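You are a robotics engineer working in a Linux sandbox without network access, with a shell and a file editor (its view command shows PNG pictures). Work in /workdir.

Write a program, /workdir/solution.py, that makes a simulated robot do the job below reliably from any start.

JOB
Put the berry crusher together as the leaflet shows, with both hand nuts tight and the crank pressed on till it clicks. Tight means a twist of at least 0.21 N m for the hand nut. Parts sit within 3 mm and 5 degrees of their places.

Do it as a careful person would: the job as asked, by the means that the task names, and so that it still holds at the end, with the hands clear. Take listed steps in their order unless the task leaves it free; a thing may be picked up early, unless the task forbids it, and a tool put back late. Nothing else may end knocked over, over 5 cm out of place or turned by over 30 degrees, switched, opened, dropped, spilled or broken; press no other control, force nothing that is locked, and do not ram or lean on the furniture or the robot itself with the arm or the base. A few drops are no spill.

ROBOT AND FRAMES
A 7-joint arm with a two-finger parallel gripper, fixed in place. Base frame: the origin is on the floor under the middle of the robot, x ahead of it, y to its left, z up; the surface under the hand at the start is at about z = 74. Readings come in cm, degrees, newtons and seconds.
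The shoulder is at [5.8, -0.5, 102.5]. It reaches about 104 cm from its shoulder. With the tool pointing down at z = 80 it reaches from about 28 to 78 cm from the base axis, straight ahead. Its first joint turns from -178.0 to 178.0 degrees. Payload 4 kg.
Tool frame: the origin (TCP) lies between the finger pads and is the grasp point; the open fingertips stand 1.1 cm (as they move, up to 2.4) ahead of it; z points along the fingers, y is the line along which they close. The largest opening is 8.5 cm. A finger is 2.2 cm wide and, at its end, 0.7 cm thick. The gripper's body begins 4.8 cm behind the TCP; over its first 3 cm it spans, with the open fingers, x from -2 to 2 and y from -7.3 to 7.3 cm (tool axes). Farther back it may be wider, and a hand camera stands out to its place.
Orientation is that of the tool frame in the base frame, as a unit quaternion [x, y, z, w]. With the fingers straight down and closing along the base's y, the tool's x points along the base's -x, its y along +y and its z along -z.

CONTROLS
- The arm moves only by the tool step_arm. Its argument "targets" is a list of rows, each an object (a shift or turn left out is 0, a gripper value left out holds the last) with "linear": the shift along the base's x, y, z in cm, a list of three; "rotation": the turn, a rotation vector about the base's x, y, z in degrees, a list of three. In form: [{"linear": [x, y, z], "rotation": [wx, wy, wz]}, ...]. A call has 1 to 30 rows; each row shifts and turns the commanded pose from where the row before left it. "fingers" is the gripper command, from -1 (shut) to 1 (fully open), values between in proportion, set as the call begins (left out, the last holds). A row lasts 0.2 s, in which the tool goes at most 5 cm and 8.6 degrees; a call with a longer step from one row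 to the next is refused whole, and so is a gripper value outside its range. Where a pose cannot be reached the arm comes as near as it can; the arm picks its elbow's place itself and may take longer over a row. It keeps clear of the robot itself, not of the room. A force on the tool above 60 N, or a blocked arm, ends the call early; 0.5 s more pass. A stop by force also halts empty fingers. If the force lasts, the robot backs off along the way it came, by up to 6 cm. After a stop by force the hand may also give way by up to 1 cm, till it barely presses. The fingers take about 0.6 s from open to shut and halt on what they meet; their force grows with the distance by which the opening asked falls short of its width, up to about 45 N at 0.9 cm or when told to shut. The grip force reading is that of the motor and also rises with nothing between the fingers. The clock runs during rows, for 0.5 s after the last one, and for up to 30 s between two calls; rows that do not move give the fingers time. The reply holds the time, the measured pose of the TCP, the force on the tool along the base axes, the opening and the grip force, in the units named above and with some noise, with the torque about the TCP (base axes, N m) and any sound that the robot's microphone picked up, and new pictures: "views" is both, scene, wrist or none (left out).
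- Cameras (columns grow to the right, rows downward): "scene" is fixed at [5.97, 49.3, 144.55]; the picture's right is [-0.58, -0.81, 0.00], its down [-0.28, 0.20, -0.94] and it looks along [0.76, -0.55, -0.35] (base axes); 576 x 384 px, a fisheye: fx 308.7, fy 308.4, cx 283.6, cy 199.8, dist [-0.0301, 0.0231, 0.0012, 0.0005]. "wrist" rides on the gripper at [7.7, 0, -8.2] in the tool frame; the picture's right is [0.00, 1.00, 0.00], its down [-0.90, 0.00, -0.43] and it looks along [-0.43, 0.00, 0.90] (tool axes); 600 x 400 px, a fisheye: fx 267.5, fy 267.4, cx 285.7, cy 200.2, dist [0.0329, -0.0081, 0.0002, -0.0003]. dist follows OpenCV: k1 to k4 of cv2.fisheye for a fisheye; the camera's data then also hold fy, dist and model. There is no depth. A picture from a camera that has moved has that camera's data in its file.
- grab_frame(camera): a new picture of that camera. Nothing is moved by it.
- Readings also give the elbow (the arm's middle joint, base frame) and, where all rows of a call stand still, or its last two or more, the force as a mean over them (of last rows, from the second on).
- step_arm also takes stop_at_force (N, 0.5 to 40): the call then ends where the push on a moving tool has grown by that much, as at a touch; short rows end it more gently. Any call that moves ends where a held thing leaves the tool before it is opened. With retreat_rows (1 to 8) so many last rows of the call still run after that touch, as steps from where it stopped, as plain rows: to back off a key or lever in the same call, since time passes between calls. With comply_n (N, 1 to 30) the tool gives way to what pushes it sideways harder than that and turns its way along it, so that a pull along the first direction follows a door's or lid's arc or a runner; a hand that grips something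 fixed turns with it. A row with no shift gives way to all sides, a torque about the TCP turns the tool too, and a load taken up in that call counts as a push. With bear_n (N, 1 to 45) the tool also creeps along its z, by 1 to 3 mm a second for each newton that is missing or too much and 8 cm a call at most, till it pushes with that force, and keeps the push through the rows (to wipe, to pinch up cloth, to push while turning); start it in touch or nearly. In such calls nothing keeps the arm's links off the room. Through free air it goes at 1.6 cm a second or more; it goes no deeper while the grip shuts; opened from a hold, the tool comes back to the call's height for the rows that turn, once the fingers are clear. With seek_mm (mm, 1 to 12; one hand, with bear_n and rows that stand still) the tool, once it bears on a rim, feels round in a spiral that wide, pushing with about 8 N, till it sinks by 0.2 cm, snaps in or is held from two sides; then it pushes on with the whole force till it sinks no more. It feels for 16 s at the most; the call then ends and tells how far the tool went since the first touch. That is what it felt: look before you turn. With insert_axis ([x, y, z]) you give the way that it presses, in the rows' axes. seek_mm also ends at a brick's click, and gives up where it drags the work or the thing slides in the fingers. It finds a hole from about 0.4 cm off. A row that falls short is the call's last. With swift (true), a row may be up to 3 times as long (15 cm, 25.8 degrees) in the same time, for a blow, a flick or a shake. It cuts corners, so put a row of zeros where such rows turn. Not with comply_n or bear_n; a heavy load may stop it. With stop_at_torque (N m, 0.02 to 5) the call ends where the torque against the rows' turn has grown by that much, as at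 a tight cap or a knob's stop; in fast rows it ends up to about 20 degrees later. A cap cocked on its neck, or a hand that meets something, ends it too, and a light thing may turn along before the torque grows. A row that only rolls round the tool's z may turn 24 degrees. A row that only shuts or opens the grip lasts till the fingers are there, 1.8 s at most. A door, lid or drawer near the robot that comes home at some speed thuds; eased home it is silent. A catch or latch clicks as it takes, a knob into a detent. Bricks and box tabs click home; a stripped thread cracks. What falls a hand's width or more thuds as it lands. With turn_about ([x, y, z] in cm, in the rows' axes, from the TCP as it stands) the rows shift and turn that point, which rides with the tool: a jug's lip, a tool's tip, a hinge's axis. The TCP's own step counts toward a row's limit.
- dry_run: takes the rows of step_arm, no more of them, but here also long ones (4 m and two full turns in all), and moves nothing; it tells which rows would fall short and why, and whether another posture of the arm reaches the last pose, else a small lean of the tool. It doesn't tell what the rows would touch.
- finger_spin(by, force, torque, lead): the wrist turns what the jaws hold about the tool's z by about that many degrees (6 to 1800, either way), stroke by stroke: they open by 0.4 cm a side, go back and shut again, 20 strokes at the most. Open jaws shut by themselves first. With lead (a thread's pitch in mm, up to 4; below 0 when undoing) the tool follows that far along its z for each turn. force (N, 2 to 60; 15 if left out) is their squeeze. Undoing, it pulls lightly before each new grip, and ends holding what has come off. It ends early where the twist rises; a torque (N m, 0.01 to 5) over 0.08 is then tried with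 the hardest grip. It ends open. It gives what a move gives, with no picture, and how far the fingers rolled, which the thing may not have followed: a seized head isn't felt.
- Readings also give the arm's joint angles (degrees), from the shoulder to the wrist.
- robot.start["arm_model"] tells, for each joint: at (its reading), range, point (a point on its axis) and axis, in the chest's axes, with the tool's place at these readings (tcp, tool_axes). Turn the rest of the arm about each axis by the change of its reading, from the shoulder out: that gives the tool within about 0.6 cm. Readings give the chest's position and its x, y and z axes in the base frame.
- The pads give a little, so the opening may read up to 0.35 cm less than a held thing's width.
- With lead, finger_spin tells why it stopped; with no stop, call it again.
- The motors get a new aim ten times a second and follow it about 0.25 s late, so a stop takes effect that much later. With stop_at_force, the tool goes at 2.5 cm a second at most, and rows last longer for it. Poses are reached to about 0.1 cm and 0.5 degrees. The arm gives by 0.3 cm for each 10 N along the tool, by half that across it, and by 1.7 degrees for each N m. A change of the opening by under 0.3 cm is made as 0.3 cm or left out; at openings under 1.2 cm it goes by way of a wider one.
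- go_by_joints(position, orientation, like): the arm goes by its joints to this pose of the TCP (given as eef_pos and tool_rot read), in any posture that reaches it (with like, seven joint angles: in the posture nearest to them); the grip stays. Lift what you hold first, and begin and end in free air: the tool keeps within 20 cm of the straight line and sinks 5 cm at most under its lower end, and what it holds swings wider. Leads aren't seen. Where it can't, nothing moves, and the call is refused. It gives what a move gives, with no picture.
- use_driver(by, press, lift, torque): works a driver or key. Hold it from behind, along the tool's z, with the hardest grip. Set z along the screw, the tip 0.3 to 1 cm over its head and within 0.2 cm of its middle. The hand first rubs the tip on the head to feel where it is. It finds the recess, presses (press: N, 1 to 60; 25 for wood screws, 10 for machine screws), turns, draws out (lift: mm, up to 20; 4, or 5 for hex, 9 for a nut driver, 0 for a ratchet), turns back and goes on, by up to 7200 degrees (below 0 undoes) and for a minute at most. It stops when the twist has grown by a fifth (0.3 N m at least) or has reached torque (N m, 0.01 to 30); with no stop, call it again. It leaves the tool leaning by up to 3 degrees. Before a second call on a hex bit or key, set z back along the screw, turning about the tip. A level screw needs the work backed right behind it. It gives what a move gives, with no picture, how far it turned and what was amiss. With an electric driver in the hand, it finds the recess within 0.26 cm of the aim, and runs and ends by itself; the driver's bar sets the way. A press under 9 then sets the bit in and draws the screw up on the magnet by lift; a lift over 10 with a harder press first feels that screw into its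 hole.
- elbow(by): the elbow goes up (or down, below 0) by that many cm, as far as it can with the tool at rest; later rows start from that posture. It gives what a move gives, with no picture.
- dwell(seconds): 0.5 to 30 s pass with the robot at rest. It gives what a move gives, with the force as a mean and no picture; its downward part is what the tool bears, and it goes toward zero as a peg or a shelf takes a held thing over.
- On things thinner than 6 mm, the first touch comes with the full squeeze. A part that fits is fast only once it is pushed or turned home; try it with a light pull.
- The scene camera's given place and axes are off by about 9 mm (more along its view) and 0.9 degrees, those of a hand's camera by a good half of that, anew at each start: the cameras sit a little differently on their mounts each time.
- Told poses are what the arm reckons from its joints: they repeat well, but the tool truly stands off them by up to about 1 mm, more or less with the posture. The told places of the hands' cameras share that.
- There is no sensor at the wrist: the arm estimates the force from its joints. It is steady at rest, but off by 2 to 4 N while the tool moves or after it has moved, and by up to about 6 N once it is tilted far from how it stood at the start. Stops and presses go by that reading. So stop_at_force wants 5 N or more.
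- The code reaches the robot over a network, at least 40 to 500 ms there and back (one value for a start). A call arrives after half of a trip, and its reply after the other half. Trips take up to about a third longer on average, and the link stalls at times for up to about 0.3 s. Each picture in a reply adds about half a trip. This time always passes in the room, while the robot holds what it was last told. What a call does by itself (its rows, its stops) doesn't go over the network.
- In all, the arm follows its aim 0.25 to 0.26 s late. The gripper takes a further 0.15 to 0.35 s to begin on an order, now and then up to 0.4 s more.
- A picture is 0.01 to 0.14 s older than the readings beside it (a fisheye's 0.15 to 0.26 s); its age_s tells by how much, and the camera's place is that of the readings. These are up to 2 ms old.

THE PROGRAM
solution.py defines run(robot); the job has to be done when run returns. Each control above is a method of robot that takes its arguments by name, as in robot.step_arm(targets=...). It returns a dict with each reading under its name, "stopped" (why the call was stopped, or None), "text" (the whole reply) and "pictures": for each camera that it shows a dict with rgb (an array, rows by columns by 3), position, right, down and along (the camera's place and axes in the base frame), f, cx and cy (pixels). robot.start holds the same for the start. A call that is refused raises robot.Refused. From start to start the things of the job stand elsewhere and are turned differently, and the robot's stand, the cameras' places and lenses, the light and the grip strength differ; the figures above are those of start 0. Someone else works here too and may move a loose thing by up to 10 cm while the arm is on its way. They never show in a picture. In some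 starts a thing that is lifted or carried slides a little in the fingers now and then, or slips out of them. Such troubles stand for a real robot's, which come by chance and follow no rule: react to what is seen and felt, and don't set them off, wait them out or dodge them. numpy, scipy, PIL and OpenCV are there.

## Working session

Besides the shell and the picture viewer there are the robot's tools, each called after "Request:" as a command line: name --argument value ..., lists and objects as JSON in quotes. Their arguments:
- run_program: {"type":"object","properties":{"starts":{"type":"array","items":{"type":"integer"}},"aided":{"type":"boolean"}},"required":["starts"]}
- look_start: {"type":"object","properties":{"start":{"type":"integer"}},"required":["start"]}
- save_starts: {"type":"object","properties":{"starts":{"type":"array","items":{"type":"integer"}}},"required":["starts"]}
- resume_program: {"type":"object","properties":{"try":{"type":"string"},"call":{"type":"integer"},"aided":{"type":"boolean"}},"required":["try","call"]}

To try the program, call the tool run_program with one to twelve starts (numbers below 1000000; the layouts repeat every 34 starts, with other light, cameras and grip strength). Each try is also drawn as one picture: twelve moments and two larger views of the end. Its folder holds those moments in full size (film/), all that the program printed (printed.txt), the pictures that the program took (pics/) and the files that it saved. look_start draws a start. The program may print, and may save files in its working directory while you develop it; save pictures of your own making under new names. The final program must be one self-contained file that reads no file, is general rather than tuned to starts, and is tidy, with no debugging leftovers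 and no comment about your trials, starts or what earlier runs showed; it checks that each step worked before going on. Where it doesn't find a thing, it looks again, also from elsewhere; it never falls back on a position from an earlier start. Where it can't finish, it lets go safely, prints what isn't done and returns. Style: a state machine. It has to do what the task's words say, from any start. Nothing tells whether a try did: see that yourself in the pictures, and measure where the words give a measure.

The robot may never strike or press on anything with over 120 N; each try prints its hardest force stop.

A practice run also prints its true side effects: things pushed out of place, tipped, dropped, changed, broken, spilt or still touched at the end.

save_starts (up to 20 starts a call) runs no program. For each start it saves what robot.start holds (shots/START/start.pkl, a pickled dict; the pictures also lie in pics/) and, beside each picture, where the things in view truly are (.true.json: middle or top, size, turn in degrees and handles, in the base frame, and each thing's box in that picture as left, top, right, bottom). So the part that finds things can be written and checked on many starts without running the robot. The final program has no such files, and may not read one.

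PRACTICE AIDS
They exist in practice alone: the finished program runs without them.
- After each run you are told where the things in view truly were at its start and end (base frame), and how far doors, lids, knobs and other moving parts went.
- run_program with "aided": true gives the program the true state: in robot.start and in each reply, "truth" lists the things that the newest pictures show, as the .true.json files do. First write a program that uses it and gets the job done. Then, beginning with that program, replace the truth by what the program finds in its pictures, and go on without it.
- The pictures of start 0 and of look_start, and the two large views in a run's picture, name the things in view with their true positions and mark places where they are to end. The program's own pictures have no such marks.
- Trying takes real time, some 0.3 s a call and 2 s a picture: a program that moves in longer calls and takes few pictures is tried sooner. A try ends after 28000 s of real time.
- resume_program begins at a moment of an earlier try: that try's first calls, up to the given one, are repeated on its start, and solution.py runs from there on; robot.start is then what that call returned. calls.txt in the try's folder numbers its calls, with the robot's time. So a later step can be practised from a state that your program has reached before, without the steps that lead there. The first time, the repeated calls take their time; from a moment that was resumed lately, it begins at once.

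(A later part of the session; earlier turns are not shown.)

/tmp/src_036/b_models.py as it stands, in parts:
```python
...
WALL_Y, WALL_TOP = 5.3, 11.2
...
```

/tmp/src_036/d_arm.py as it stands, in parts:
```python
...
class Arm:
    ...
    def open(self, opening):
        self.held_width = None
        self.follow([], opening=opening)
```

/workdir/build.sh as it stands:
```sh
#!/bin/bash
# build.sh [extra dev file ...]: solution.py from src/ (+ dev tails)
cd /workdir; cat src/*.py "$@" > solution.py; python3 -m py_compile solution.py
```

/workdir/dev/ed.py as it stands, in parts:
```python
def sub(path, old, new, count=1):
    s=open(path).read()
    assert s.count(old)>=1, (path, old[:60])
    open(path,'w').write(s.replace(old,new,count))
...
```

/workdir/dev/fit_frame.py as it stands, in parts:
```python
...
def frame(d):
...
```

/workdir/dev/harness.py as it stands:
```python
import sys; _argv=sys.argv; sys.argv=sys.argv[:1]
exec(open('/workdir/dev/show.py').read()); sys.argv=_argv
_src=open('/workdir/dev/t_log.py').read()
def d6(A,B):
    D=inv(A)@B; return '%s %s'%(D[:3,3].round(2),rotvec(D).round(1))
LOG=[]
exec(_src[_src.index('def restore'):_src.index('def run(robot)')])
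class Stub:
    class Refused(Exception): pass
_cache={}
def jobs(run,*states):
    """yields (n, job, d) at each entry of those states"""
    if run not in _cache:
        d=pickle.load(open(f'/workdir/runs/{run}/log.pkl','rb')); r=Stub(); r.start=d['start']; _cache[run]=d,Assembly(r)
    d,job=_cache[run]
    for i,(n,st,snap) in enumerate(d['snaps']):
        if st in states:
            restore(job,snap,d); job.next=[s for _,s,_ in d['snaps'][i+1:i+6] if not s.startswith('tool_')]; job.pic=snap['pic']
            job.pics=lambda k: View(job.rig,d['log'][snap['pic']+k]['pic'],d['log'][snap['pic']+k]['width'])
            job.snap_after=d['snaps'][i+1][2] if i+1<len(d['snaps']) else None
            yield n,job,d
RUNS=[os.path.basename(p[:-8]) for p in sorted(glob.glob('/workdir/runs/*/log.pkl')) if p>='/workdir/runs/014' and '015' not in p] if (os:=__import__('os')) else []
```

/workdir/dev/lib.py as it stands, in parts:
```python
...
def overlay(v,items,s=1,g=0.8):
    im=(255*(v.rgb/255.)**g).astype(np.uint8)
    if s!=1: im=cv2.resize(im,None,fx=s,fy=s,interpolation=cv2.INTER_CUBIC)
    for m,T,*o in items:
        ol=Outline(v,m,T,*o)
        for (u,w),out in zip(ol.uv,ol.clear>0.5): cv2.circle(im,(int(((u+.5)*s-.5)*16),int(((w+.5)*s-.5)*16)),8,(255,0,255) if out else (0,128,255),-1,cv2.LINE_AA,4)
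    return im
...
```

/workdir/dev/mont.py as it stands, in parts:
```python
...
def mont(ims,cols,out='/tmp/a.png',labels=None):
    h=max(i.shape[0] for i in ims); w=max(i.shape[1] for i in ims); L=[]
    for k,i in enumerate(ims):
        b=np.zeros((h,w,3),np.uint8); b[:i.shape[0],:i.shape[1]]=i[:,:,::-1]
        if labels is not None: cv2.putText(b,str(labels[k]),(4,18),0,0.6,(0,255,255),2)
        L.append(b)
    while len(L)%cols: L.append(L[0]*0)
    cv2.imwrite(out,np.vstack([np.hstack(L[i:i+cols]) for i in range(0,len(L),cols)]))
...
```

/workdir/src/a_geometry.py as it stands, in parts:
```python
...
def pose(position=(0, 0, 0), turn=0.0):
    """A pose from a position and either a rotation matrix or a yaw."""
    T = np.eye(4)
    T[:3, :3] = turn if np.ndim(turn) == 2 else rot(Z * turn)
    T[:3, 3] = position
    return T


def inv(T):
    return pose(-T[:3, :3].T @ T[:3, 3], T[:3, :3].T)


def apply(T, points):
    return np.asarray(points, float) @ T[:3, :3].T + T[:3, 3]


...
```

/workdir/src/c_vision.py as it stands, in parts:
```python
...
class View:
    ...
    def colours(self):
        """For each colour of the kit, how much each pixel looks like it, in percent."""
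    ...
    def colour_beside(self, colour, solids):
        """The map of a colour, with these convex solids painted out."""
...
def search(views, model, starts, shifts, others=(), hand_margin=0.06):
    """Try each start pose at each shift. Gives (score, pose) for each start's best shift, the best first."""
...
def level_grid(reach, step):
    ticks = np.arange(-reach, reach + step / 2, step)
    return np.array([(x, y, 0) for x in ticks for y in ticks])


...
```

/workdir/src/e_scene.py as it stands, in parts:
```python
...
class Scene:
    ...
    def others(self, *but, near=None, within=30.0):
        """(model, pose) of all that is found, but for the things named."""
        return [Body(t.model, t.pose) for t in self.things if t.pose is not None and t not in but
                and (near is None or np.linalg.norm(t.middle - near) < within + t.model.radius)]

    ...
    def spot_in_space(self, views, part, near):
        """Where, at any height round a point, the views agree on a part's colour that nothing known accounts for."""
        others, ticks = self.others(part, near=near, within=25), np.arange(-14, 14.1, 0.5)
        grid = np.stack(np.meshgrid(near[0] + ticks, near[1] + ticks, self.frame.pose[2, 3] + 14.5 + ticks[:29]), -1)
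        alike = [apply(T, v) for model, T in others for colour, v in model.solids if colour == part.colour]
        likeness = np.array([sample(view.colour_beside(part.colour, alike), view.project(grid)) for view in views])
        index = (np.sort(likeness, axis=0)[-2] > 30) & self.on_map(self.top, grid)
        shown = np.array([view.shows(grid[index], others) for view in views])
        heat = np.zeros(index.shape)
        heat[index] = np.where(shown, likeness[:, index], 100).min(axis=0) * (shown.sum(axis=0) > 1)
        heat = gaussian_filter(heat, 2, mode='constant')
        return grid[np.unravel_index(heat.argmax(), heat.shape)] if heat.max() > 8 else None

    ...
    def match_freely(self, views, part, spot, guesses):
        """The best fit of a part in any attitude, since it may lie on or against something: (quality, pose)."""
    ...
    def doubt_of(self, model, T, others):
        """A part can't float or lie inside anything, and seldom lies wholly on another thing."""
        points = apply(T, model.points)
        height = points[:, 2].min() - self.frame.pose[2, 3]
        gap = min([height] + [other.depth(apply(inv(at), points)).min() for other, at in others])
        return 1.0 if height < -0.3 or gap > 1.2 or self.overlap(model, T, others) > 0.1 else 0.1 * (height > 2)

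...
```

View /tmp/a.png

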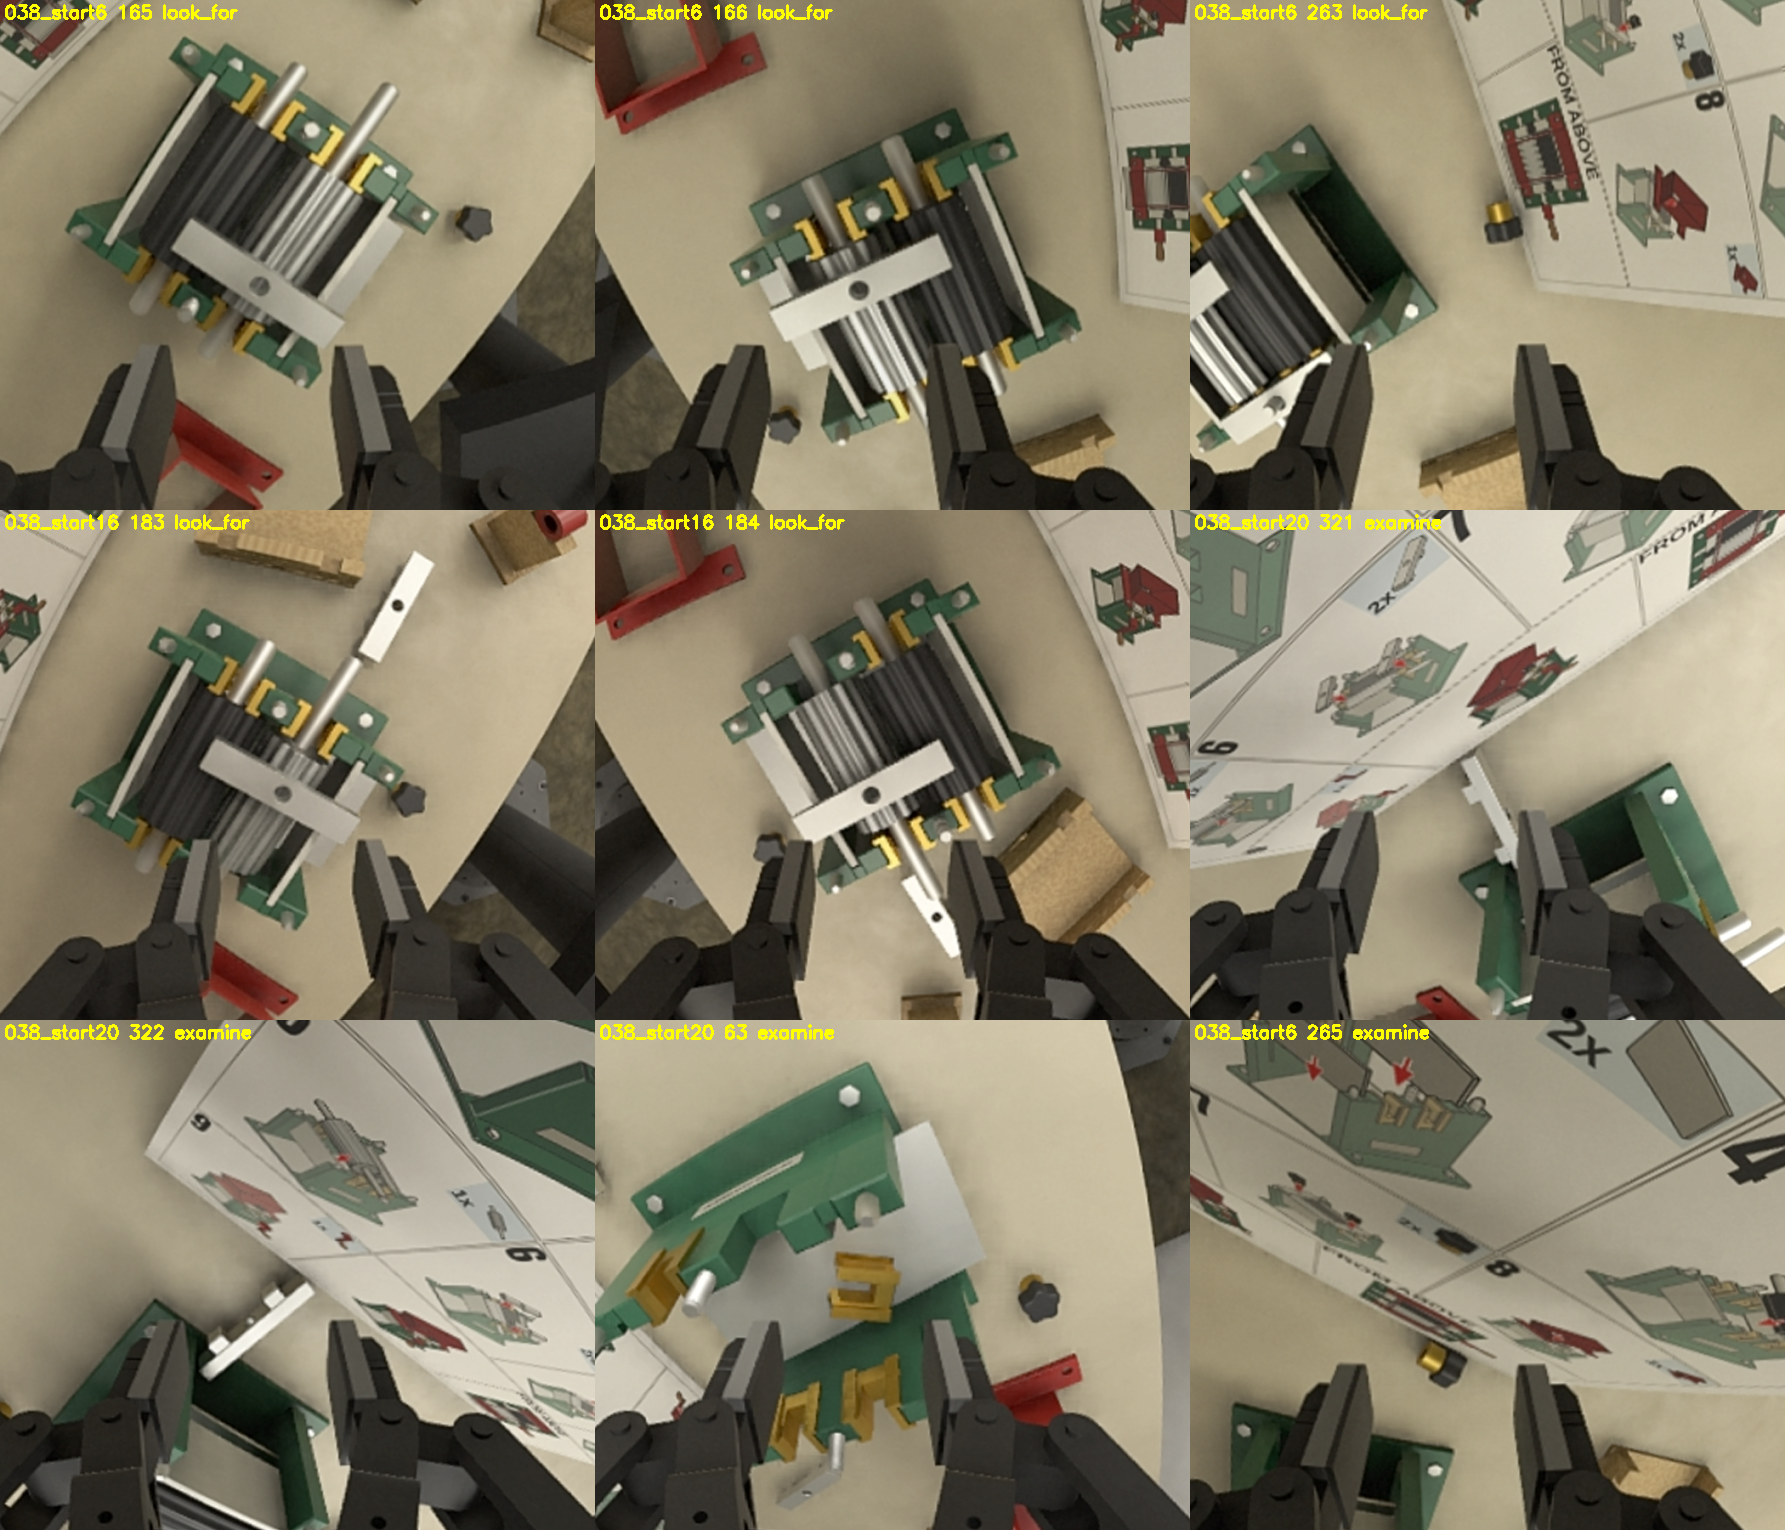

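```bash
cd /workdir; cat src/c_vision.py | sed -n 1,365p
```

```text
# -------------------------------------------------------------------- vision

def soft(value, low, high):
    """0 at low, 1 at high, linear in between."""
    return np.clip((value - low) / (high - low), 0, 1)


def percent(share):
    return np.rint(100 * share).astype(np.uint8)


def smeared(image, size):
    return cv2.blur(cv2.blur(image, (size, size)), (size, size))


def sample(image, uv):
    count = uv[..., 0].size
    flat = np.resize(uv.astype(np.float32), (count // 1000 + 1, min(count, 1000), 2))
    got = cv2.remap(image, flat, None, cv2.INTER_LINEAR, borderMode=cv2.BORDER_REPLICATE)
    return got.reshape(-1, *image.shape[2:])[:count].reshape(uv.shape[:-1] + image.shape[2:])


def told_camera(picture):
    axes = np.array([picture['right'], picture['down'], picture['along']], float).T
    return pose(picture['position'], Rotation.from_matrix(axes).as_matrix())


class Rig:
    """What is known of the hand's camera and of the table under it."""

    def __init__(self, picture, tool):
        self.told = inv(tool) @ told_camera(picture)
        self.camera = self.told.copy()
        self.table_z = 74.0
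        self.table_colour = None


class View:
    """One picture of the hand's camera."""
    BINS = 8

    def __init__(self, rig, picture, width):
        self.rig, self.width = rig, round(min(max(width, 0.0), FULL_OPENING), 1)
        self.tool = told_camera(picture) @ inv(rig.told)
        self.focal = np.array([picture['f'], picture.get('fy', picture['f'])])
        self.middle = np.array([picture['cx'], picture['cy']])
        self.distortion = [float(k) for k in picture.get('dist', np.zeros(4))]
        self.rgb = np.asarray(picture['rgb'])
        self.size = np.array(self.rgb.shape[1::-1])

    @property
    def camera(self):
        return self.tool @ self.rig.camera

    def _stretch(self, angle):
        k, a2 = self.distortion, angle * angle
        return 1 + a2 * (k[0] + a2 * (k[1] + a2 * (k[2] + a2 * k[3])))

    def pixels(self, x, y, z):
        """Column and row of points given in the camera's axes."""
        radius = np.sqrt(x * x + y * y) + 1e-9
        angle = np.minimum(np.arctan2(radius, z), 1.7)
        scale = angle * self._stretch(angle) / radius
        return [c + f * w * scale for c, f, w in zip(self.middle.tolist(), self.focal.tolist(), (x, y))]

    def project(self, points):
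        return np.stack(self.pixels(*np.moveaxis(apply(inv(self.camera), points), -1, 0)), axis=-1)

    def on_level(self, uv, z):
        """Where the rays through these pixels meet a level plane."""
        p = (np.asarray(uv, float) - self.middle) / self.focal
        bent = np.linalg.norm(p, axis=-1, keepdims=True) + 1e-9
        angle = bent
        for _ in range(5):
            angle = bent / self._stretch(angle)
        ray = np.concatenate([p * np.sin(angle) / bent, np.cos(angle)], axis=-1) @ self.camera[:3, :3].T
        eye = self.camera[:3, 3]
        return eye + ray * (z - eye[2]) / np.minimum(ray[..., 2:], -1e-3)

    def shows(self, points, others=(), hand_margin=0.06):
        """Which points are in the picture and hidden neither by the hand nor by the other things."""
        uv = self.project(points)
        seen = ((uv > 5) & (uv < self.size - 6)).all(axis=1)
        seen &= np.linalg.norm((uv - self.middle) / self.focal, axis=1) < 1.07
        blockers = [(model, T, -0.03) for model, T in others]
        if hand_margin is not None:
            blockers += [(pads_model(self.width), self.tool, hand_margin),
                         (linkage_model(self.width), self.tool, hand_margin + 0.1)]
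        for model, T, grow in blockers:
            if seen.any():
                back = inv(T)
                seen[seen] = ~model.hides(apply(back, points[seen]), apply(back, self.camera[:3, 3]), grow)
        return seen

    def table(self):
        """The colour of the bare table in this picture."""
        pixels = self.rgb[:self.size[1] * 2 // 3:4, ::4].reshape(-1, 3).astype(np.float32) + 1
        tint = np.log(pixels[:, [0, 2]] / pixels[:, 1:2])
        bright = pixels[:, 1] > 0.6 * np.percentile(pixels[:, 1], 90)
        if self.rig.table_colour is None:
            like = bright & (tint[:, 0] - tint[:, 1] > 0.15) & (np.abs(tint[:, 0] - 0.08) < 0.2)
        else:
            known = np.log(self.rig.table_colour[[0, 2]] / self.rig.table_colour[1])
            like = bright & (np.linalg.norm(tint - known, axis=1) < 0.08)
        if like.sum() < 300:
            return np.median(pixels[bright], axis=0) if self.rig.table_colour is None else self.rig.table_colour
        return np.median(pixels[like], axis=0)

    def image(self):
        """Brightness and two stressed colour differences, on a scale where the table is 1."""
        rgb = cv2.GaussianBlur(self.rgb.astype(np.float32), (0, 0), 0.6) / self.table.astype(np.float32)
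        mix = np.array([[0.3, 0.5, 0.2], [1.0, -1.0, 0.0], [0.6, 0.6, -1.2]], np.float32)
        return cv2.transform(rgb, mix)

    def colours(self):
        """For each colour of the kit, how much each pixel looks like it, in percent."""
        rgb = cv2.GaussianBlur(self.rgb.astype(np.float32), (0, 0), 0.9) / self.table.astype(np.float32) + 0.03
        red, blue = np.log(rgb[..., 0] / rgb[..., 1]), np.log(rgb[..., 2] / rgb[..., 1])
        light = rgb[..., 1]
        bare = ((np.abs(red) < 0.06) & (np.abs(blue + 0.03) < 0.07) & (light > 0.5)).astype(np.float32)
        red, blue = (tint - smeared(tint * bare, 61) / (smeared(bare, 61) + 0.05) for tint in (red, blue))
        plain = soft(np.abs(red + 0.02), 0.2, 0.12)
        grey = soft(blue, 0.025, 0.075) * plain
        maps = {'green': soft(red, -0.13, -0.28),
                'red': soft(red, 0.25, 0.45) * soft(blue, -0.4, -0.25),
                'brass': soft(blue, -0.35, -0.6) * soft(red, 0.6, 0.45),
                'wood': soft(red - blue, 0.08, 0.2) * soft(blue, -0.6, -0.42) * soft(red, 0.4, 0.3),
                'black': plain * np.maximum(soft(light, 0.6, 0.42) * soft(blue, -0.08, 0.02),
                                            soft(light, 0.95, 0.65) * soft(blue, 0.05, 0.1)),
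                'steel': grey * soft(light, 0.3, 0.5),
                'mirror': 0.5 + 0.5 * grey,
                'white': grey * soft(light, 0.45, 0.65),
                'table': soft(np.hypot(red, blue), 0.075, 0.035) * soft(light, 0.4, 0.55)}
        return {colour: percent(likeness) for colour, likeness in maps.items()}

    def colour_beside(self, colour, solids):
        """The map of a colour, with these convex solids painted out."""
        image = self.colours[colour].copy()
        for corners in solids:
            points = (corners[:, None] + corners).reshape(-1, 3) / 2
            outline = cv2.convexHull(np.rint(self.project(points)).astype(np.int32))
            cv2.polylines(cv2.fillConvexPoly(image, outline, 0), [outline], True, 0, 5)
        return image

    def edge_maps(self):
        """For each direction, how clearly an edge with that normal runs near each pixel, in percent."""
        image = cv2.GaussianBlur(self.image, (0, 0), 0.7)
        gx, gy = cv2.Sobel(image, cv2.CV_32F, 1, 0) / 8, cv2.Sobel(image, cv2.CV_32F, 0, 1) / 8
        c, s = np.sum(gx * gx - gy * gy, axis=2), 2 * np.sum(gx * gy, axis=2)
        strength = np.sqrt(np.hypot(c, s))
        clear = soft(strength, 0.01, 0.045)
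        maps = []
        for k in range(self.BINS):
            double = 2 * math.pi * k / self.BINS
            agree = (c * math.cos(double) + s * math.sin(double)) / (strength ** 2 + 1e-9)
            maps.append(percent(cv2.GaussianBlur(clear * soft(agree, 0.3, 0.85), (0, 0), 1.0)))
        return np.array(maps)


class Outline:
    """The edges and faces of a model that one view should show."""

    def __init__(self, view, model, T, others=(), hand_margin=0.06):
        self.view, self.model, self.T, self.context = view, model, T, (others, hand_margin)
        self.eye = apply(inv(T), view.camera[:3, 3])
        index, outer = model.edges_seen_from(self.eye)
        seen = view.shows(apply(T, model.points[index]), others, hand_margin)
        self.share = seen.mean() if len(seen) else 0.0
        index, self.clear = index[seen], outer[seen] * 1.0
        self.local = model.points[index]
        if model.polished:
            one_lit = self._lit(self.local, model.n1[index]) != self._lit(self.local, model.n2[index])
            self.clear = np.where(one_lit, 1.0, 0.3 * self.clear)
        self.points = apply(T, self.local)
        self.uv = view.project(self.points)
        along = unit(view.project(apply(T, self.local + 0.01 * model.tangents[index])) - self.uv)
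        self.normals = along[:, ::-1] * [1, -1]
        self.weights = np.maximum(self.clear, 0.3)

    def _lit(self, points, normals):
        """Which polished faces show their own colour; the others face away or mirror the table."""
        towards = unit(self.eye - points)
        facing = np.sum(towards * normals, axis=1, keepdims=True)
        return (facing[:, 0] > 0) & ((2 * facing * normals - towards) @ self.T[2, :3] > 0)

    def faces(self):
        model, index = self.model, self.model.faces_seen_from(self.eye)
        colours = model.face_colours[index]
        if model.polished:
            lit = self._lit(model.face_points[index], model.face_normals[index])
            keep = lit | (np.arange(len(index)) % 8 == 0)
            index, colours = index[keep], np.where(lit, colours, 'mirror')[keep]
        some = slice(None, None, len(index) // 100 + 1)
        points, colours = model.face_points[index[some]], colours[some]
        seen = self.view.shows(apply(self.T, points), *self.context)
        return points[seen], colours[seen]

    def _pixels(self, local, shifts):
        back = inv(self.view.camera)
        points, shifts = apply(back @ self.T, local).astype(np.float32), (shifts @ back[:3, :3].T).astype(np.float32)
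        u, v = self.view.pixels(*(points.T[:, None] + shifts.T[:, :, None]))
        return (np.clip(w + 0.5, 0, size - 1).astype(np.int32) for w, size in zip((u, v), self.view.size.tolist()))

    def edge_scores(self, shifts):
        """How well the edges match at each of these small shifts, from 0 to 1."""
        some = slice(None, None, len(self.local) // 160 + 1)
        u, v = self._pixels(self.local[some], shifts)
        direction = np.arctan2(self.normals[some, 1], self.normals[some, 0]) / math.pi
        found = self.view.edge_maps[np.rint(direction * View.BINS).astype(int) % View.BINS, v, u]
        return found @ self.weights[some] / (100 * self.weights[some].sum())

    def colour_scores(self, shifts):
        local, colours = self.faces
        if not len(local):
            return np.zeros(len(shifts))
        u, v = self._pixels(local, shifts)
        return sum(self.view.colours[c][v[:, colours == c], u[:, colours == c]].sum(axis=1)
                   for c in set(colours)) / (100 * len(local))

    def offsets(self, reach):
        """Pixels from each sample to the nearest clear edge along its normal, and that edge's weight."""
        steps = np.arange(-reach - 1, reach + 1.01, 0.5)
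        line = self.uv[:, None] + steps[:, None] * self.normals[:, None]
        side = self.normals[:, None, ::-1] * [1, -1]
        profile = sum(sample(self.view.image, line + k * side) for k in (-1, 0, 1)) / 3
        slope = np.linalg.norm(profile[:, 2:] - profile[:, :-2], axis=2)
        peaks = (slope[:, 1:-1] >= slope[:, :-2]) & (slope[:, 1:-1] > slope[:, 2:])
        appeal = peaks * np.sqrt(slope[:, 1:-1]) * np.exp(-(steps[2:-2] / reach) ** 2)
        row, best = np.arange(len(slope)), appeal.argmax(axis=1) + 1
        before, top, after = slope[row, best - 1], slope[row, best], slope[row, best + 1]
        offset = steps[1:-1][best] + np.clip(0.25 * (before - after) / np.minimum(before - 2 * top + after, -1e-6),
                                             -0.25, 0.25)
        return offset, soft(top, 0.012, 0.05) * peaks.any(axis=1) * self.weights

    def slopes(self, origin, axes):
        """Pixels along the normals for each cm and degree that the thing moves about origin, in those axes."""
        push = np.stack([np.sum((self.view.project(self.points + 0.01 * a) - self.uv) * self.normals, axis=1)
                         for a in np.eye(3)], axis=1) / 0.01
        return np.hstack([push @ axes, np.radians(np.cross(self.points - origin, push)) @ axes])


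def robust_step(slopes, offsets, weights, prior, drift, reach):
    """A least-squares step that discounts stray edges; prior holds each unknown's spread about -drift."""
    stiffness, step = 1 / np.square(prior), np.zeros(len(prior))
    for scale in np.geomspace(reach, max(0.45, reach / 4), 6):
        w = weights / (1 + ((offsets - slopes @ step) / scale) ** 2) ** 2
        step = np.linalg.solve(slopes.T @ (slopes * w[:, None]) + np.diag(stiffness),
                               slopes.T @ (w * offsets) - stiffness * drift)
    return step


ON_TABLE, FREE = (1.0, 1.0, 0.001, 0.001, 0.001, 20.0), (1.0, 1.0, 1.0, 20.0, 20.0, 20.0)


def refine(views, model, T, spread, others=(), reaches=(4, 3, 2, 2), axes=np.eye(3), hand_margin=0.06):
    """Fit a model's pose to the edges in the views; spread is how far it may shift and turn in those axes."""
    drift = np.zeros(6)
    for reach in reaches:
        outlines = [o for o in (Outline(v, model, T, others, hand_margin) for v in views) if len(o.uv) > 5]
        if not outlines:
            break
        offsets, weights = np.concatenate([o.offsets(reach) for o in outlines], axis=1)
        slopes = np.vstack([o.slopes(T[:3, 3], axes) for o in outlines])
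        step = robust_step(slopes, offsets, weights, np.array(spread, float), drift, reach)
        drift += step
        T = nudged(T, np.r_[axes @ step[:3], axes @ step[3:]])
    return T


def agreement(views, model, T, others=(), hand_margin=0.06):
    """The shares of a model's outline and of its colours that the views bear out, and how much of it they show."""
    outlines = [o for o in (Outline(v, model, T, others, hand_margin) for v in views) if o.clear.sum() > 8]
    if not outlines:
        return 0.0, 0.0, 0.0
    hits, counts = 0.0, [o.clear.sum() for o in outlines]
    for o in outlines:
        offset, weight = o.offsets(2.5)
        hits += ((np.abs(offset) < 1.0) * np.minimum(1, 2 * weight / o.weights)) @ o.clear
    colour = np.average([o.colour_scores(np.zeros((1, 3)))[0] for o in outlines], weights=counts)
    return hits / sum(counts), colour, max(o.share for o in outlines)


def quality(views, model, T, others=(), enough_seen=0.6):
    """How well the views bear out a model at a pose, from 0 to 1."""
    edges, colour, share = agreement(views, model, T, others)
    return (0.65 * edges + 0.35 * colour) * min(1.0, share / enough_seen)


def search(views, model, starts, shifts, others=(), hand_margin=0.06):
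    """Try each start pose at each shift. Gives (score, pose) for each start's best shift, the best first."""
    results = []
    for T in starts:
        total, weight = np.zeros(len(shifts)), 0.15
        for o in (Outline(v, model, T, others, hand_margin) for v in views):
            if len(o.uv) > 10:
                total += o.share * (o.edge_scores(shifts) + 0.7 * o.colour_scores(shifts))
                weight += o.share
        results.append((total.max() / weight, pose(T[:3, 3] + shifts[total.argmax()], T[:3, :3])))
    return sorted(results, key=lambda r: -r[0])


def level_grid(reach, step):
    ticks = np.arange(-reach, reach + step / 2, step)
    return np.array([(x, y, 0) for x in ticks for y in ticks])


def find_pads(views):
    """Shift the camera on its mount until the finger pads are where the pictures show them."""
    rig, ticks = views[0].rig, np.arange(-2.1, 2.11, 0.15)
    shifts = np.array(list(itertools.product(ticks, repeat=3)))
    total = 0
    for view in views:
        o = Outline(view, pads_model(view.width), view.tool, [(linkage_model(view.width), view.tool)], None)
        turned = shifts @ view.tool[:3, :3].T
        total = total + o.edge_scores(turned) + 0.5 * o.colour_scores(turned)
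    rig.camera[:3, 3] -= shifts[np.argmax(total)]


def calibrate(views, frame_model_, frame, reaches=(7, 5, 4, 3, 2, 2, 2)):
    """Fit the camera's mount and the frame's pose together, to the edges of the frame and the pads."""
    rig = views[0].rig
    prior = np.r_[np.full(3, 1.0), np.full(3, 2.0), 2, 2, 1, 0.02, 0.02, 10, np.full(3 * len(views), 0.012)]
    drift = np.zeros(len(prior))
    for reach in reaches:
        blocks, measured = [], []
        for i, view in enumerate(views):
            tool = view.tool
            for o in (Outline(view, frame_model_, nudged(frame, np.r_[drift[12 + 3 * i:15 + 3 * i], 0, 0, 0])),
                      Outline(view, pads_model(view.width), tool, [(linkage_model(view.width), tool)], None)):
                if len(o.uv) < 10:
                    continue
                block = np.zeros((len(o.uv), len(prior)))
                block[:, :6] = -o.slopes(view.camera[:3, 3], tool[:3, :3])
                offsets, weights = o.offsets(reach)
                if o.model is frame_model_:
                    block[:, 6:12] = o.slopes(frame[:3, 3], np.eye(3))
                    block[:, 12 + 3 * i:15 + 3 * i] = block[:, 6:9]
                else:
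                    weights = weights * o.clear
                blocks.append(block)
                measured.append((offsets, weights))
        step = robust_step(np.vstack(blocks), *np.concatenate(measured, axis=1), prior, drift, reach)
        drift += step
        rig.camera, frame = nudged(rig.camera, step[:6]), nudged(frame, step[6:12])
    return frame


def colour_patches(view, colour, z, least_area):
    """Patches of a colour, as seen on a level plane: (middle, area in cm2), the largest first."""
    mask = (view.colours[colour] > 50).astype(np.uint8)
    count, labels, stats, middles = cv2.connectedComponentsWithStats(mask)
    found = []
    for k in np.flatnonzero(stats[1:, cv2.CC_STAT_AREA] >= 10) + 1:
        middle, right, below = view.on_level(middles[k] + [[0, 0], [1, 0], [0, 1]], z)
        area = stats[k, cv2.CC_STAT_AREA] * np.linalg.norm(np.cross(right - middle, below - middle))
        if area >= least_area and np.linalg.norm(middle - view.camera[:3, 3]) < 110:
            found.append((middle, area))
    return sorted(found, key=lambda f: -f[1])
```

```bash
cd /workdir; ./build.sh dev/t_log.py; cat > /tmp/t6.py <<'EOF'
exec(open('/workdir/dev/harness.py').read())
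ims=[]
for run,want in (('038_start6',(164,171,178)),('038_start16',(182,184,192))):
  for n,job,d in jobs(run,'look_for'):
    if n not in want: continue
    sc=job.scene; t=job.lost; views=[job.pics(1),job.pics(2)]
    spot=sc.spot_in_space(views,t,t.last_seen); F=sc.frame.pose
    if spot is None: print(run,n,'no spot'); continue
    fit,T=sc.match_freely(views,t,spot,[])
    print(run,n,'spot',apply(inv(F),spot),'fit %.2f'%fit,None if T is None else (apply(inv(F)@T,t.model.centre),T[2,:3],sc.doubt_of(t.model,T,sc.others(t))))
    ims+=[overlay(v,[(t.model,T)] if T is not None else [],1.0) for v in views[:1]]
mont(ims,3)
EOF
python3 /tmp/t6.py
```

```text
038_start6 164 spot [15.38   2.976 12.501] fit 0.00 None
038_start6 171 spot [15.38   2.975 11.501] fit 0.57 (array([18.465,  2.743,  9.625]), array([-0.94 ,  0.319, -0.12 ]), np.float64(0.1))
038_start6 178 spot [15.378  2.268 11.002] fit 0.00 None
038_start16 182 spot [ 5.195 -1.112 13.003] fit 0.00 None
038_start16 184 spot [-14.804  -5.119  11.504] fit 0.00 None
038_start16 192 spot [-12.802  -4.13    4.003] fit 0.00 None
```

```bash
cd /workdir; cat src/b_models.py; python3 - <<'EOF'
exec(open('/workdir/dev/ed.py').read())
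sub(E,"""        alike = [apply(T, v) for model, T in others for colour, v in model.solids if colour == part.colour]
""","""        kin = {part.colour, *(('white', 'steel') if part.colour in ('white', 'steel') else ())}
        alike = [apply(T, v) for model, T in others for colour, v in model.solids
                 if colour in kin or model is self.leaflet.model]
""")
EOF
./build.sh dev/t_log.py; python3 /tmp/t6.py
```

```text
# ---------------------------------------------------------- the kit's shapes
# The frame's axes: x from the chute's low end to the back, y to the left, z up from the table.
# A loose part's origin is the middle of its foot; a roller's and the crank's lie on their axis.

WALL_Y, WALL_TOP = 5.3, 11.2
NOTCH_X, NOTCH_FLOOR = 2.35, 7.82
GROOVE_X, GROOVE_FLOOR = 5.5, 5.65
SHAFT_Z, STUD_TOP = 9.65, 13.4
THREAD_PITCH, THREAD_TURNS = 0.125, 6
SIGNS = (1, -1)
CORNERS = tuple(itertools.product(SIGNS, SIGNS))


def frame_model():
    solids = [('green', box(-8.47, 8.47, -8.55, 8.55, 0, 0.82)),
              ('steel', prism([(-10, 2.05), (6.02, 5.0), (6.02, 4.8), (-10, 1.85)], 1, -4.6, 4.6))]
    for sy in SIGNS:
        solids += [('green', mirrored(b, 1, sy)) for b in (
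            box(-7.98, 7.98, 4.6, 6, 0.82, 5.72), box(-5.23, 5.23, 4.6, 6, 5.72, NOTCH_FLOOR),
            box(-1.05, 1.05, 4.6, 6, NOTCH_FLOOR, WALL_TOP))]
        solids.append(('steel', lathe([(0.4, WALL_TOP), (0.4, 13.25), (0.3, STUD_TOP)], 2, (0, sy * WALL_Y), 12)))
    for sx, sy in CORNERS:
        solids += [('green', mirrored(b, sx, sy)) for b in (
            box(3.65, 5.23, 4.6, 6, NOTCH_FLOOR, WALL_TOP), box(5.23, 5.77, 5.23, 6, 5.72, WALL_TOP),
            box(5.77, 7.98, 4.6, 6, 5.72, WALL_TOP))]
        solids.append(('steel', lathe([(0.4, WALL_TOP), (0.4, 12.27), (0.2, 12.7)], 2, (sx * 6.9, sy * WALL_Y), 12)))
        solids.append(('steel', lathe([(0.58, 0.82), (0.58, 1.3)], 2, (sx * 6.8, sy * 7.39), 6)))
    return Model(solids, step=0.4)


def bearing_model():
    solids = [('brass', prism([(-1.16, 0), (1.16, 0), (1.26, 0.16), (1.26, 1.15), (-1.26, 1.15), (-1.26, 0.16)],
                              0, -0.71, 0.71))]
    cheek = prism([(0.66, 1.15), (1.26, 1.15), (1.26, 3.42), (0.84, 3.42), (0.66, 2.93)], 0, -0.75, 0.75)
    flange = prism([(0.88, 0), (1, 0), (1, 3.42), (0.75, 3.42), (0.75, 0.45)], 1, 0.84, 1.58)
    solids += [('brass', mirrored(cheek, 1, sy)) for sy in SIGNS]
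    return Model(solids + [('brass', mirrored(flange, sx, sy)) for sx, sy in CORNERS], step=0.17)


def board_model():
    return Model([('white', box(-0.225, 0.225, -5.17, 5.17, 0, 5.55))], step=0.3, least=16)


def roller_model(colour, long_end):
    shaft = [(0.5, -long_end), (0.6, 0.15 - long_end), (0.6, 8.0), (0.5, 8.15)]
    return Model([(colour, lathe([(2.19, -4.16), (2.19, 4.16)], 1)), ('steel', lathe(shaft, 1))], step=0.35)


def keeper_model():
    feet = [('steel', mirrored(box(-0.7, 0.7, 1.85, 2.9, 0, 0.8), 1, sy)) for sy in SIGNS]
    holes = [((0, 0, 1.9), Z, 0.46), ((0, 0, 0.8), -Z, 0.46)]
    return Model([('steel', box(-0.9, 0.9, -4.59, 4.59, 0.8, 1.9))] + feet, holes, step=0.25, polished=True)


def nut_model():
    lobe = np.vstack([lathe([(0.42, 1.38), (0.42, 2.6)], 2, (0.955, 0), 16),
                      prism([(0, 0), (0.863, 0.627), (0.863, -0.627)], 2, 1.38, 2.6)])
    lobes = [('black', lobe @ rot(Z * 72 * k)) for k in range(5)]
    return Model([('brass', lathe([(0.85, 0), (0.85, 1.38)]))] + lobes, step=0.17)


def hopper_model():
    solids = []
    for s in SIGNS:
        solids += [('red', v) for v in (
            mirrored(prism([(-5.3, 0.7), (5.3, 0.7), (8.5, 7.2), (-8.5, 7.2)], 1, 3.5, 3.8), 1, s),
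            mirrored(prism([(5, 0.7), (5.3, 0.7), (8.5, 7.2), (8.2, 7.2)], 1, -3.5, 3.5), s, 1),
            mirrored(box(5.05, 7.97, -6.38, 6.38, 0, 0.7), s, 1))]
    return Model(solids, [((sx * 6.9, sy * WALL_Y, 0.7), Z, 0.47) for sx, sy in CORNERS], step=0.45)


def crank_model():
    """The bore opens toward +y, the arm hangs down and the handle points toward -y."""
    handle = [(0.7, -1.4), (1.0, -3.75), (0.97, -4.9), (0.58, -5.4)]
    return Model([('red', lathe([(1.3, -1.4), (1.3, 1.4)], 1)), ('red', box(-0.735, 0.735, -1.4, -0.65, -6.5, 0)),
                  ('wood', lathe(handle, 1, (0, -5.7)))], [((0, 1.4, 0), Y, 0.78)], step=0.22)


def cradle_model():
    solids = [('wood', box(-6.17, 6.17, -6.15, 6.15, 0, 0.6))]
    for sy in SIGNS:
        solids += [('wood', mirrored(b, 1, sy)) for b in (
            box(-6.17, 6.17, 4.8, 6, 0.6, 2.6), box(-3.07, 3.07, 4.8, 6, 2.6, 3.6),
            box(4.53, 6.17, 4.8, 6, 2.6, 3.6), box(-6.17, -4.53, 4.8, 6, 2.6, 3.6))]
    return Model(solids, step=0.5)


def rest_model():
    return Model([('wood', b) for b in (
        box(-3, 3, -3.4, 2.55, 0, 0.8), box(-2.38, 2.38, -0.47, 1.35, 0.8, 7), box(-2, 2, -3.35, -1.75, 0.8, 1.8),
        box(1.39, 2.38, -0.47, 1.35, 7, 7.8), box(-2.38, -1.39, -0.47, 1.35, 7, 7.8))], step=0.35)


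def stand_model():
    return Model([('wood', box(-3.7, 3.7, -4.47, 4.47, 0, 2.4))], step=0.4)


def leaflet_model():
    sheet = prism([(0, 0), (14.5, 26.3), (14.8, 26.1), (0.3, 0)], 1, -21, 21)
    return Model([('white', sheet)], step=1.2)


def group_model(*members):
    """One model from several (model, pose) pairs."""
    return Model([(colour, apply(T, v)) for model, T in members for colour, v in model.solids], step=0.4)


# --------------------------------------------------------------- the gripper

FULL_OPENING = 8.5


def fingertip(width):
    """How far the fingertips stand ahead of the tool's origin; they swing on an arc."""
    return math.sqrt(5.75 ** 2 - (width / 2 - 0.55) ** 2) - 3.27


def pad_solids(width):
    tip = fingertip(width)
    outline = [(s * x, tip - back) for s in SIGNS for x, back in ((1.1, 3.85), (1.1, 0.48), (0.6, 0))]
    return [('black', mirrored(prism(outline, 1, width / 2, width / 2 + 0.67), 1, s)) for s in SIGNS]


@functools.lru_cache(maxsize=None)
def pads_model(width):
    return Model(pad_solids(width), step=0.15)


@functools.lru_cache(maxsize=None)
def linkage_model(width):
    """The hand without its pads, and without the camera."""
    half, tip, shut = width / 2, fingertip(width), 1 - width / FULL_OPENING
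    knuckle = (6.9 - 0.7 * shut, -8.7 + 2.4 * shut)
    back = prism([(half + 0.67, tip - 0.5), (half + 1.35, tip - 1.1), (half + 1.9, tip - 4), (half + 0.67, tip - 4)],
                 0, -0.8, 0.8)
    links = prism([(half + 0.1, tip - 3.9), (half + 1.6, tip - 3.6), (half + 3.2, tip - 4.9), knuckle, (4.3, -10),
                   (0.7, -8)], 0, -2, 2)
    solids = [('black', mirrored(v, 1, s)) for v in (back, links) for s in SIGNS]
    return Model(solids + [('black', box(-2, 2, -3, 3, -10, -6.2))], step=0.8)


@functools.lru_cache(maxsize=None)
def hand_points(width):
    """Points on the skin of the whole hand, in the tool frame."""
    housing = Model([('black', v) for v in (
        lathe([(4.2, -9), (4.6, -14), (4.6, -30)], 2, sides=12), box(-6.2, -3, -2.5, 2.5, -13.5, -7.8),
        box(3, 9.2, -4.6, 4.6, -18, -12), prism([(6.4, -8.6), (9.6, -7.2), (11, -10), (8, -12), (3, -12)], 1, -3, 3))],
        step=1.3)
    pads = Model(pad_solids(width), step=0.45)
    return np.vstack([p for m in (housing, linkage_model(width), pads) for p in (m.points, m.face_points, m.vertices)])


038_start6 164 spot [-9.755 -6.486 12.503] fit 0.32 (array([-8.213, -5.617, 10.918]), array([0.61 , 0.555, 0.565]), np.float64(0.1))
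038_start6 171 no spot
038_start6 178 no spot
038_start16 182 no spot
038_start16 184 spot [-14.804  -5.119  11.504] fit 0.00 None
038_start16 192 spot [-12.802  -4.13    4.003] fit 0.00 None
```

```bash
cd /workdir; cat > /tmp/t7.py <<'EOF'
exec(open('/workdir/dev/harness.py').read())
ims=[]
for run,want in (('038_start6',(164,)),('038_start16',(182,184))):
  for n,job,d in jobs(run,'look_for'):
    if n not in want: continue
    sc=job.scene; t=job.lost; views=[job.pics(1),job.pics(2)]
    others=sc.others(t)
    alike=[apply(T, v) for model, T in others for colour, v in model.solids if colour in ('white','steel')]
    for v in views:
        m=v.colours['steel']; b=v.colour_beside('steel',alike)
        im=np.dstack([b*2.5,m*1.5,m*1.5]).astype(np.uint8)
        ims.append((0.35*v.rgb+0.65*im).astype(np.uint8))
mont(ims,3)
EOF
python3 /tmp/t7.py
```

```text
(no output)
```

View /tmp/a.png

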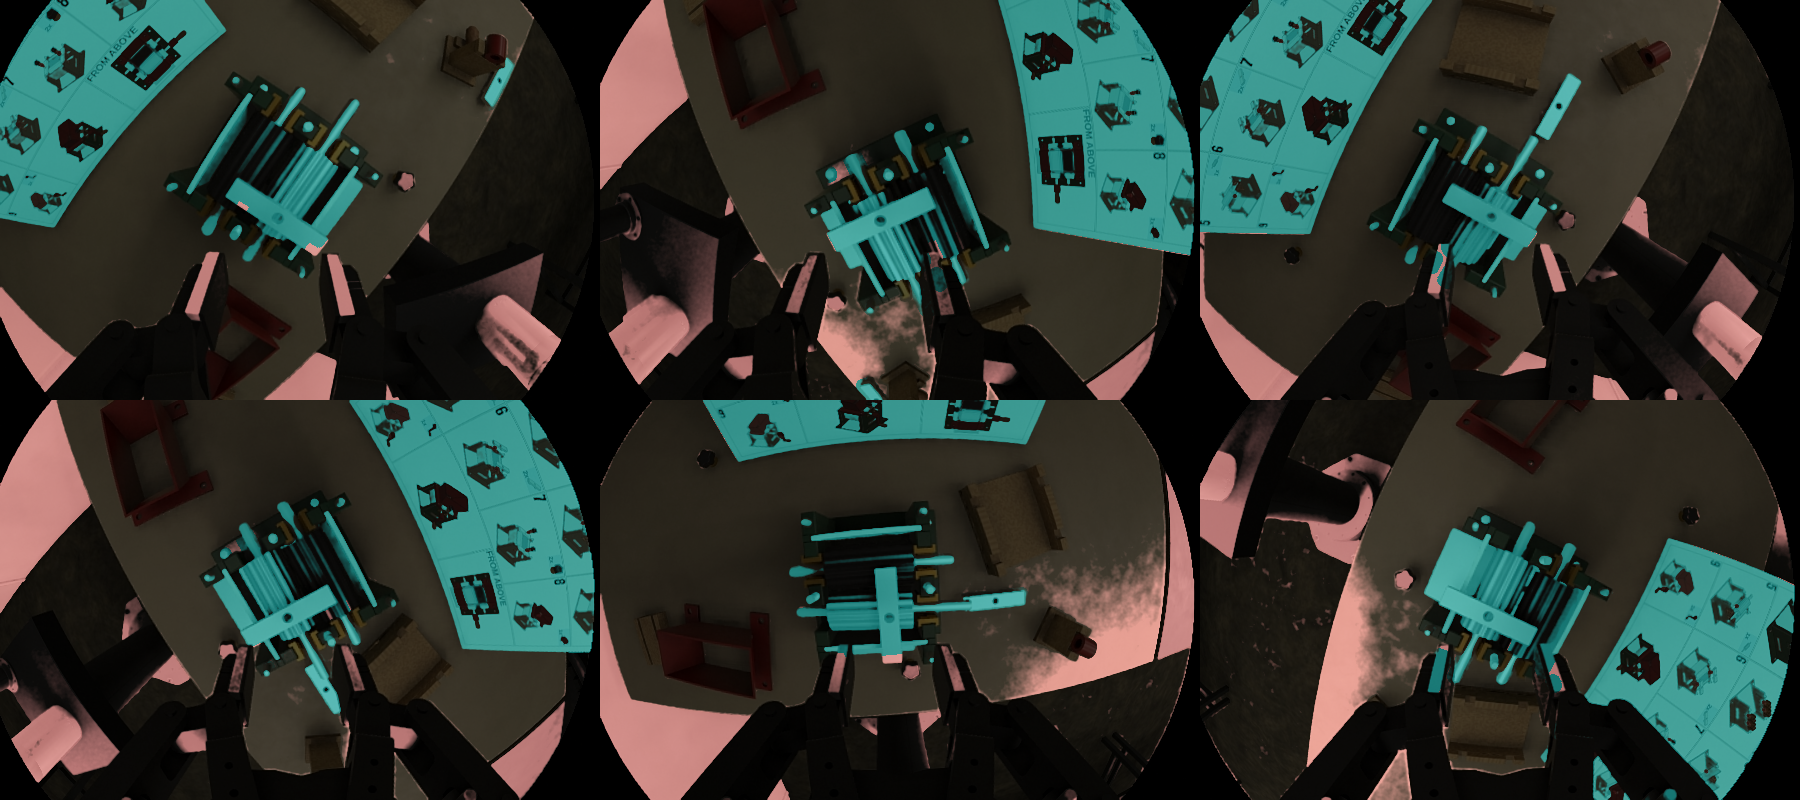

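```bash
cd /workdir; for r in 038_start16 038_start20 038_start5 038_start11 038_start13; do echo "== $r"; grep -n -A4 -E "PROVOKED" runs/$r/log.txt | grep -E "PROVOKED|look_for|found" | cut -c1-170; done; cat > /tmp/t8.py <<'EOF'
exec(open('/workdir/dev/harness.py').read())
import gc
ims=[];lab=[]
for run in ('038_start6','038_start16','038_start20','038_start5','038_start11','038_start13'):
  prev=None
  for n,job,d in jobs(run,'dropped','look_for'):
    st=[s for m,s,_ in d['snaps'] if m==n]
    if 'dropped' in st and 'look_for' not in st: prev=n; continue
    if prev is None: continue
    prev=None
    sc=job.scene; t=job.lost; views=[job.pics(1),job.pics(2)]; F=sc.frame.pose; t0=time.time()
    if t.name not in ('keeper','nut'): continue
    starts=[F@pose(Z*WALL_TOP,yaw)@side.pose for side in t.sides for yaw in range(0,t.period if abs(side.pose[2,2])>0.9 else 360,10)]
    g=[]
    for v in views: g+=search([v],t.model,starts,level_grid(7,0.2))[:15]
    t1=time.time()-t0
    G=[T for _,T in g]
    fit,T=sc.match_freely(views,t,apply(G[0],t.mark),G)
    print(run,n,t.name,'rough %.2f'%g[0][0],apply(inv(F)@G[0],t.model.centre),'fit %.2f'%fit,None if T is None else (apply(inv(F)@T,t.model.centre),T[2,:3]),'%.0f %.0f'%(t1,time.time()-t0),flush=True)
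    im=overlay(views[0],[(t.model,T)] if T is not None else [],2); ims.append(im[100:600,300:900]); lab.append('%s %d %s'%(run,n,t.name))
  _cache.clear(); gc.collect()
mont(ims,3,labels=lab)
EOF
python3 /tmp/t8.py
```

```text
== 038_start16
62:  PROVOKED [ 0.69 -0.12 22.  ]
65-> look_for #49 t=132 bearing
66-  found None last [64.8   1.75 94.1 ] cpu 0.3
235:  PROVOKED [-2.27 -1.62 22.  ]
238-> look_for #182 t=537 keeper
239-  found None last [61.7   0.28 93.54] cpu 7.6
346:  PROVOKED [-1.4   1.32 22.  ]
349-> look_for #307 t=1142 nut
350-  found (array([41.4 , -5.39, 75.32]), array([0., 0., 1.]), 60) last [62.61  3.23 93.69] cpu 8.6
== 038_start20
80:  PROVOKED [ 3.99 -3.7  22.  ]
83-> look_for #59 t=165 bearing
84-  found (array([55.52,  3.96, 77.67]), array([-0.92, -0.21, -0.33]), -179) last [63.12 -1.67 94.2 ] cpu 7.5
150:  PROVOKED [-2.2 -4.1 22. ]
153-> look_for #134 t=534 board
154-  found (array([45.89,  5.56, 74.26]), array([1., 0., 0.]), -118) last [56.76 -1.91 92.8 ] cpu 10.8
385:  PROVOKED [ 5.21  2.51 22.  ]
388-> look_for #317 t=1143 keeper
389-  found (array([70.79,  4.97, 74.9 ]), array([1., 0., 0.]), 55) last [64.07  4.65 93.45] cpu 1.2
470:  PROVOKED [ 5.11  2.36 22.  ]
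473-> look_for #395 t=1690 nut
474-  found (array([59.55,  0.9 , 85.97]), array([-0.44,  0.18,  0.88]), 80) last [64.1   4.43 93.71] cpu 9.0
== 038_start5
59:  PROVOKED [ 4.45  2.45 22.  ]
62-> look_for #48 t=136 bearing
63-  found None last [ 63.95 -15.68  94.1 ] cpu 0.3
199:  PROVOKED [ 2.1   4.37 22.  ]
202-> look_for #150 t=430 keeper
203-  found (array([ 72.08, -12.21,  74.88]), array([1., 0., 0.]), -48) last [ 60.97 -13.82  93.46] cpu 1.6
332:  PROVOKED [-3.18 -0.82 22.  ]
335-> look_for #247 t=745 nut
336-  found (array([45.3 , -3.76, 75.18]), array([ 0.97, -0.  ,  0.24]), -149) last [ 55.79 -19.05  93.63] cpu 9.1
== 038_start11
59:  PROVOKED [ 2.81 -0.37 22.  ]
62-> look_for #46 t=130 bearing
63-  found (array([53.75,  5.01, 75.01]), array([ 1.,  0., -0.]), 65) last [71.75  1.46 94.12] cpu 1.1
239:  PROVOKED [ 3.07  1.92 22.  ]
242-> look_for #160 t=442 keeper
243-  found (array([76.02,  3.79, 78.63]), array([ 0.,  1., -0.]), -87) last [72.1   3.73 93.44] cpu 6.6
363:  PROVOKED [-3.69  3.73 22.  ]
366-> look_for #281 t=948 nut
367-  found (array([64.36,  2.66, 86.36]), array([ 0.72, -0.66,  0.2 ]), 159) last [65.16  5.7  93.67] cpu 8.5
== 038_start13
75:  PROVOKED [-4.67 -4.08 22.  ]
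78-> look_for #60 t=203 bearing
79-  found (array([ 45.28, -25.05,  77.49]), array([-0.07,  0.98, -0.18]), -144) last [ 44.12 -32.85  94.07] cpu 9.1
288:  PROVOKED [ 3.88 -0.65 22.  ]
291-> look_for #204 t=644 keeper
292-  found (array([ 61.58, -45.32,  75.03]), array([-0., -0., -1.]), -134) last [ 52.4  -36.36  93.45] cpu 1.2
400:  PROVOKED [ 1.98  0.56 22.  ]
403-> look_for #282 t=865 nut
404-  found (array([ 49.89, -33.53,  86.15]), array([-0.57,  0.41,  0.71]), 180) last [ 52.01 -34.1   93.79] cpu 11.5
038_start6 164 keeper rough 1.28 [-2.114  2.128 12.148] fit 0.82 (array([-2.206,  2.193, 11.853]), array([-0.009,  0.013,  1.   ])) 6 14
038_start6 238 nut rough 0.90 [-6.076  1.576 12.497] fit 0.00 None 3 9
038_start16 182 keeper rough 1.17 [-2.399 -1.801 12.152] fit 0.00 None 5 15
038_start16 220 keeper rough 1.10 [-2.199 -2.001 12.152] fit 0.00 None 5 14
038_start16 307 nut rough 0.88 [ 0.6    1.4   12.498] fit 0.00 None 3 9
038_start20 317 keeper rough 1.17 [-2.4    0.201 12.097] fit 0.00 None 5 13
038_start20 395 nut rough 0.94 [-0.398  5.8   12.502] fit 0.00 None 2 8
038_start5 150 keeper rough 1.20 [-2.198 -0.806 12.1  ] fit 0.00 None 5 14
038_start5 247 nut rough 0.91 [ 2.982  7.008 12.507] fit 0.53 (array([ 2.088, -2.704, 13.079]), array([-0.238, -0.27 ,  0.933])) 3 9
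038_start11 160 keeper rough 1.12 [-1.198 -2.401 15.796] fit 0.80 (array([ 2.281,  2.043, 11.742]), array([0.016, 0.034, 0.999])) 5 13
038_start11 281 nut rough 1.04 [-4.401  0.796 12.433] fit 0.72 (array([-4.47 ,  0.793, 12.343]), array([0.857, 0.478, 0.191])) 2 9
038_start13 204 keeper rough 1.12 [-1.415 -1.413 12.105] fit 0.00 None 5 13
038_start13 282 nut rough 0.89 [-6.504  1.137 12.512] fit 0.57 (array([ 0.082, -2.114, 11.837]), array([-0.028,  0.168,  0.985])) 3 9
```

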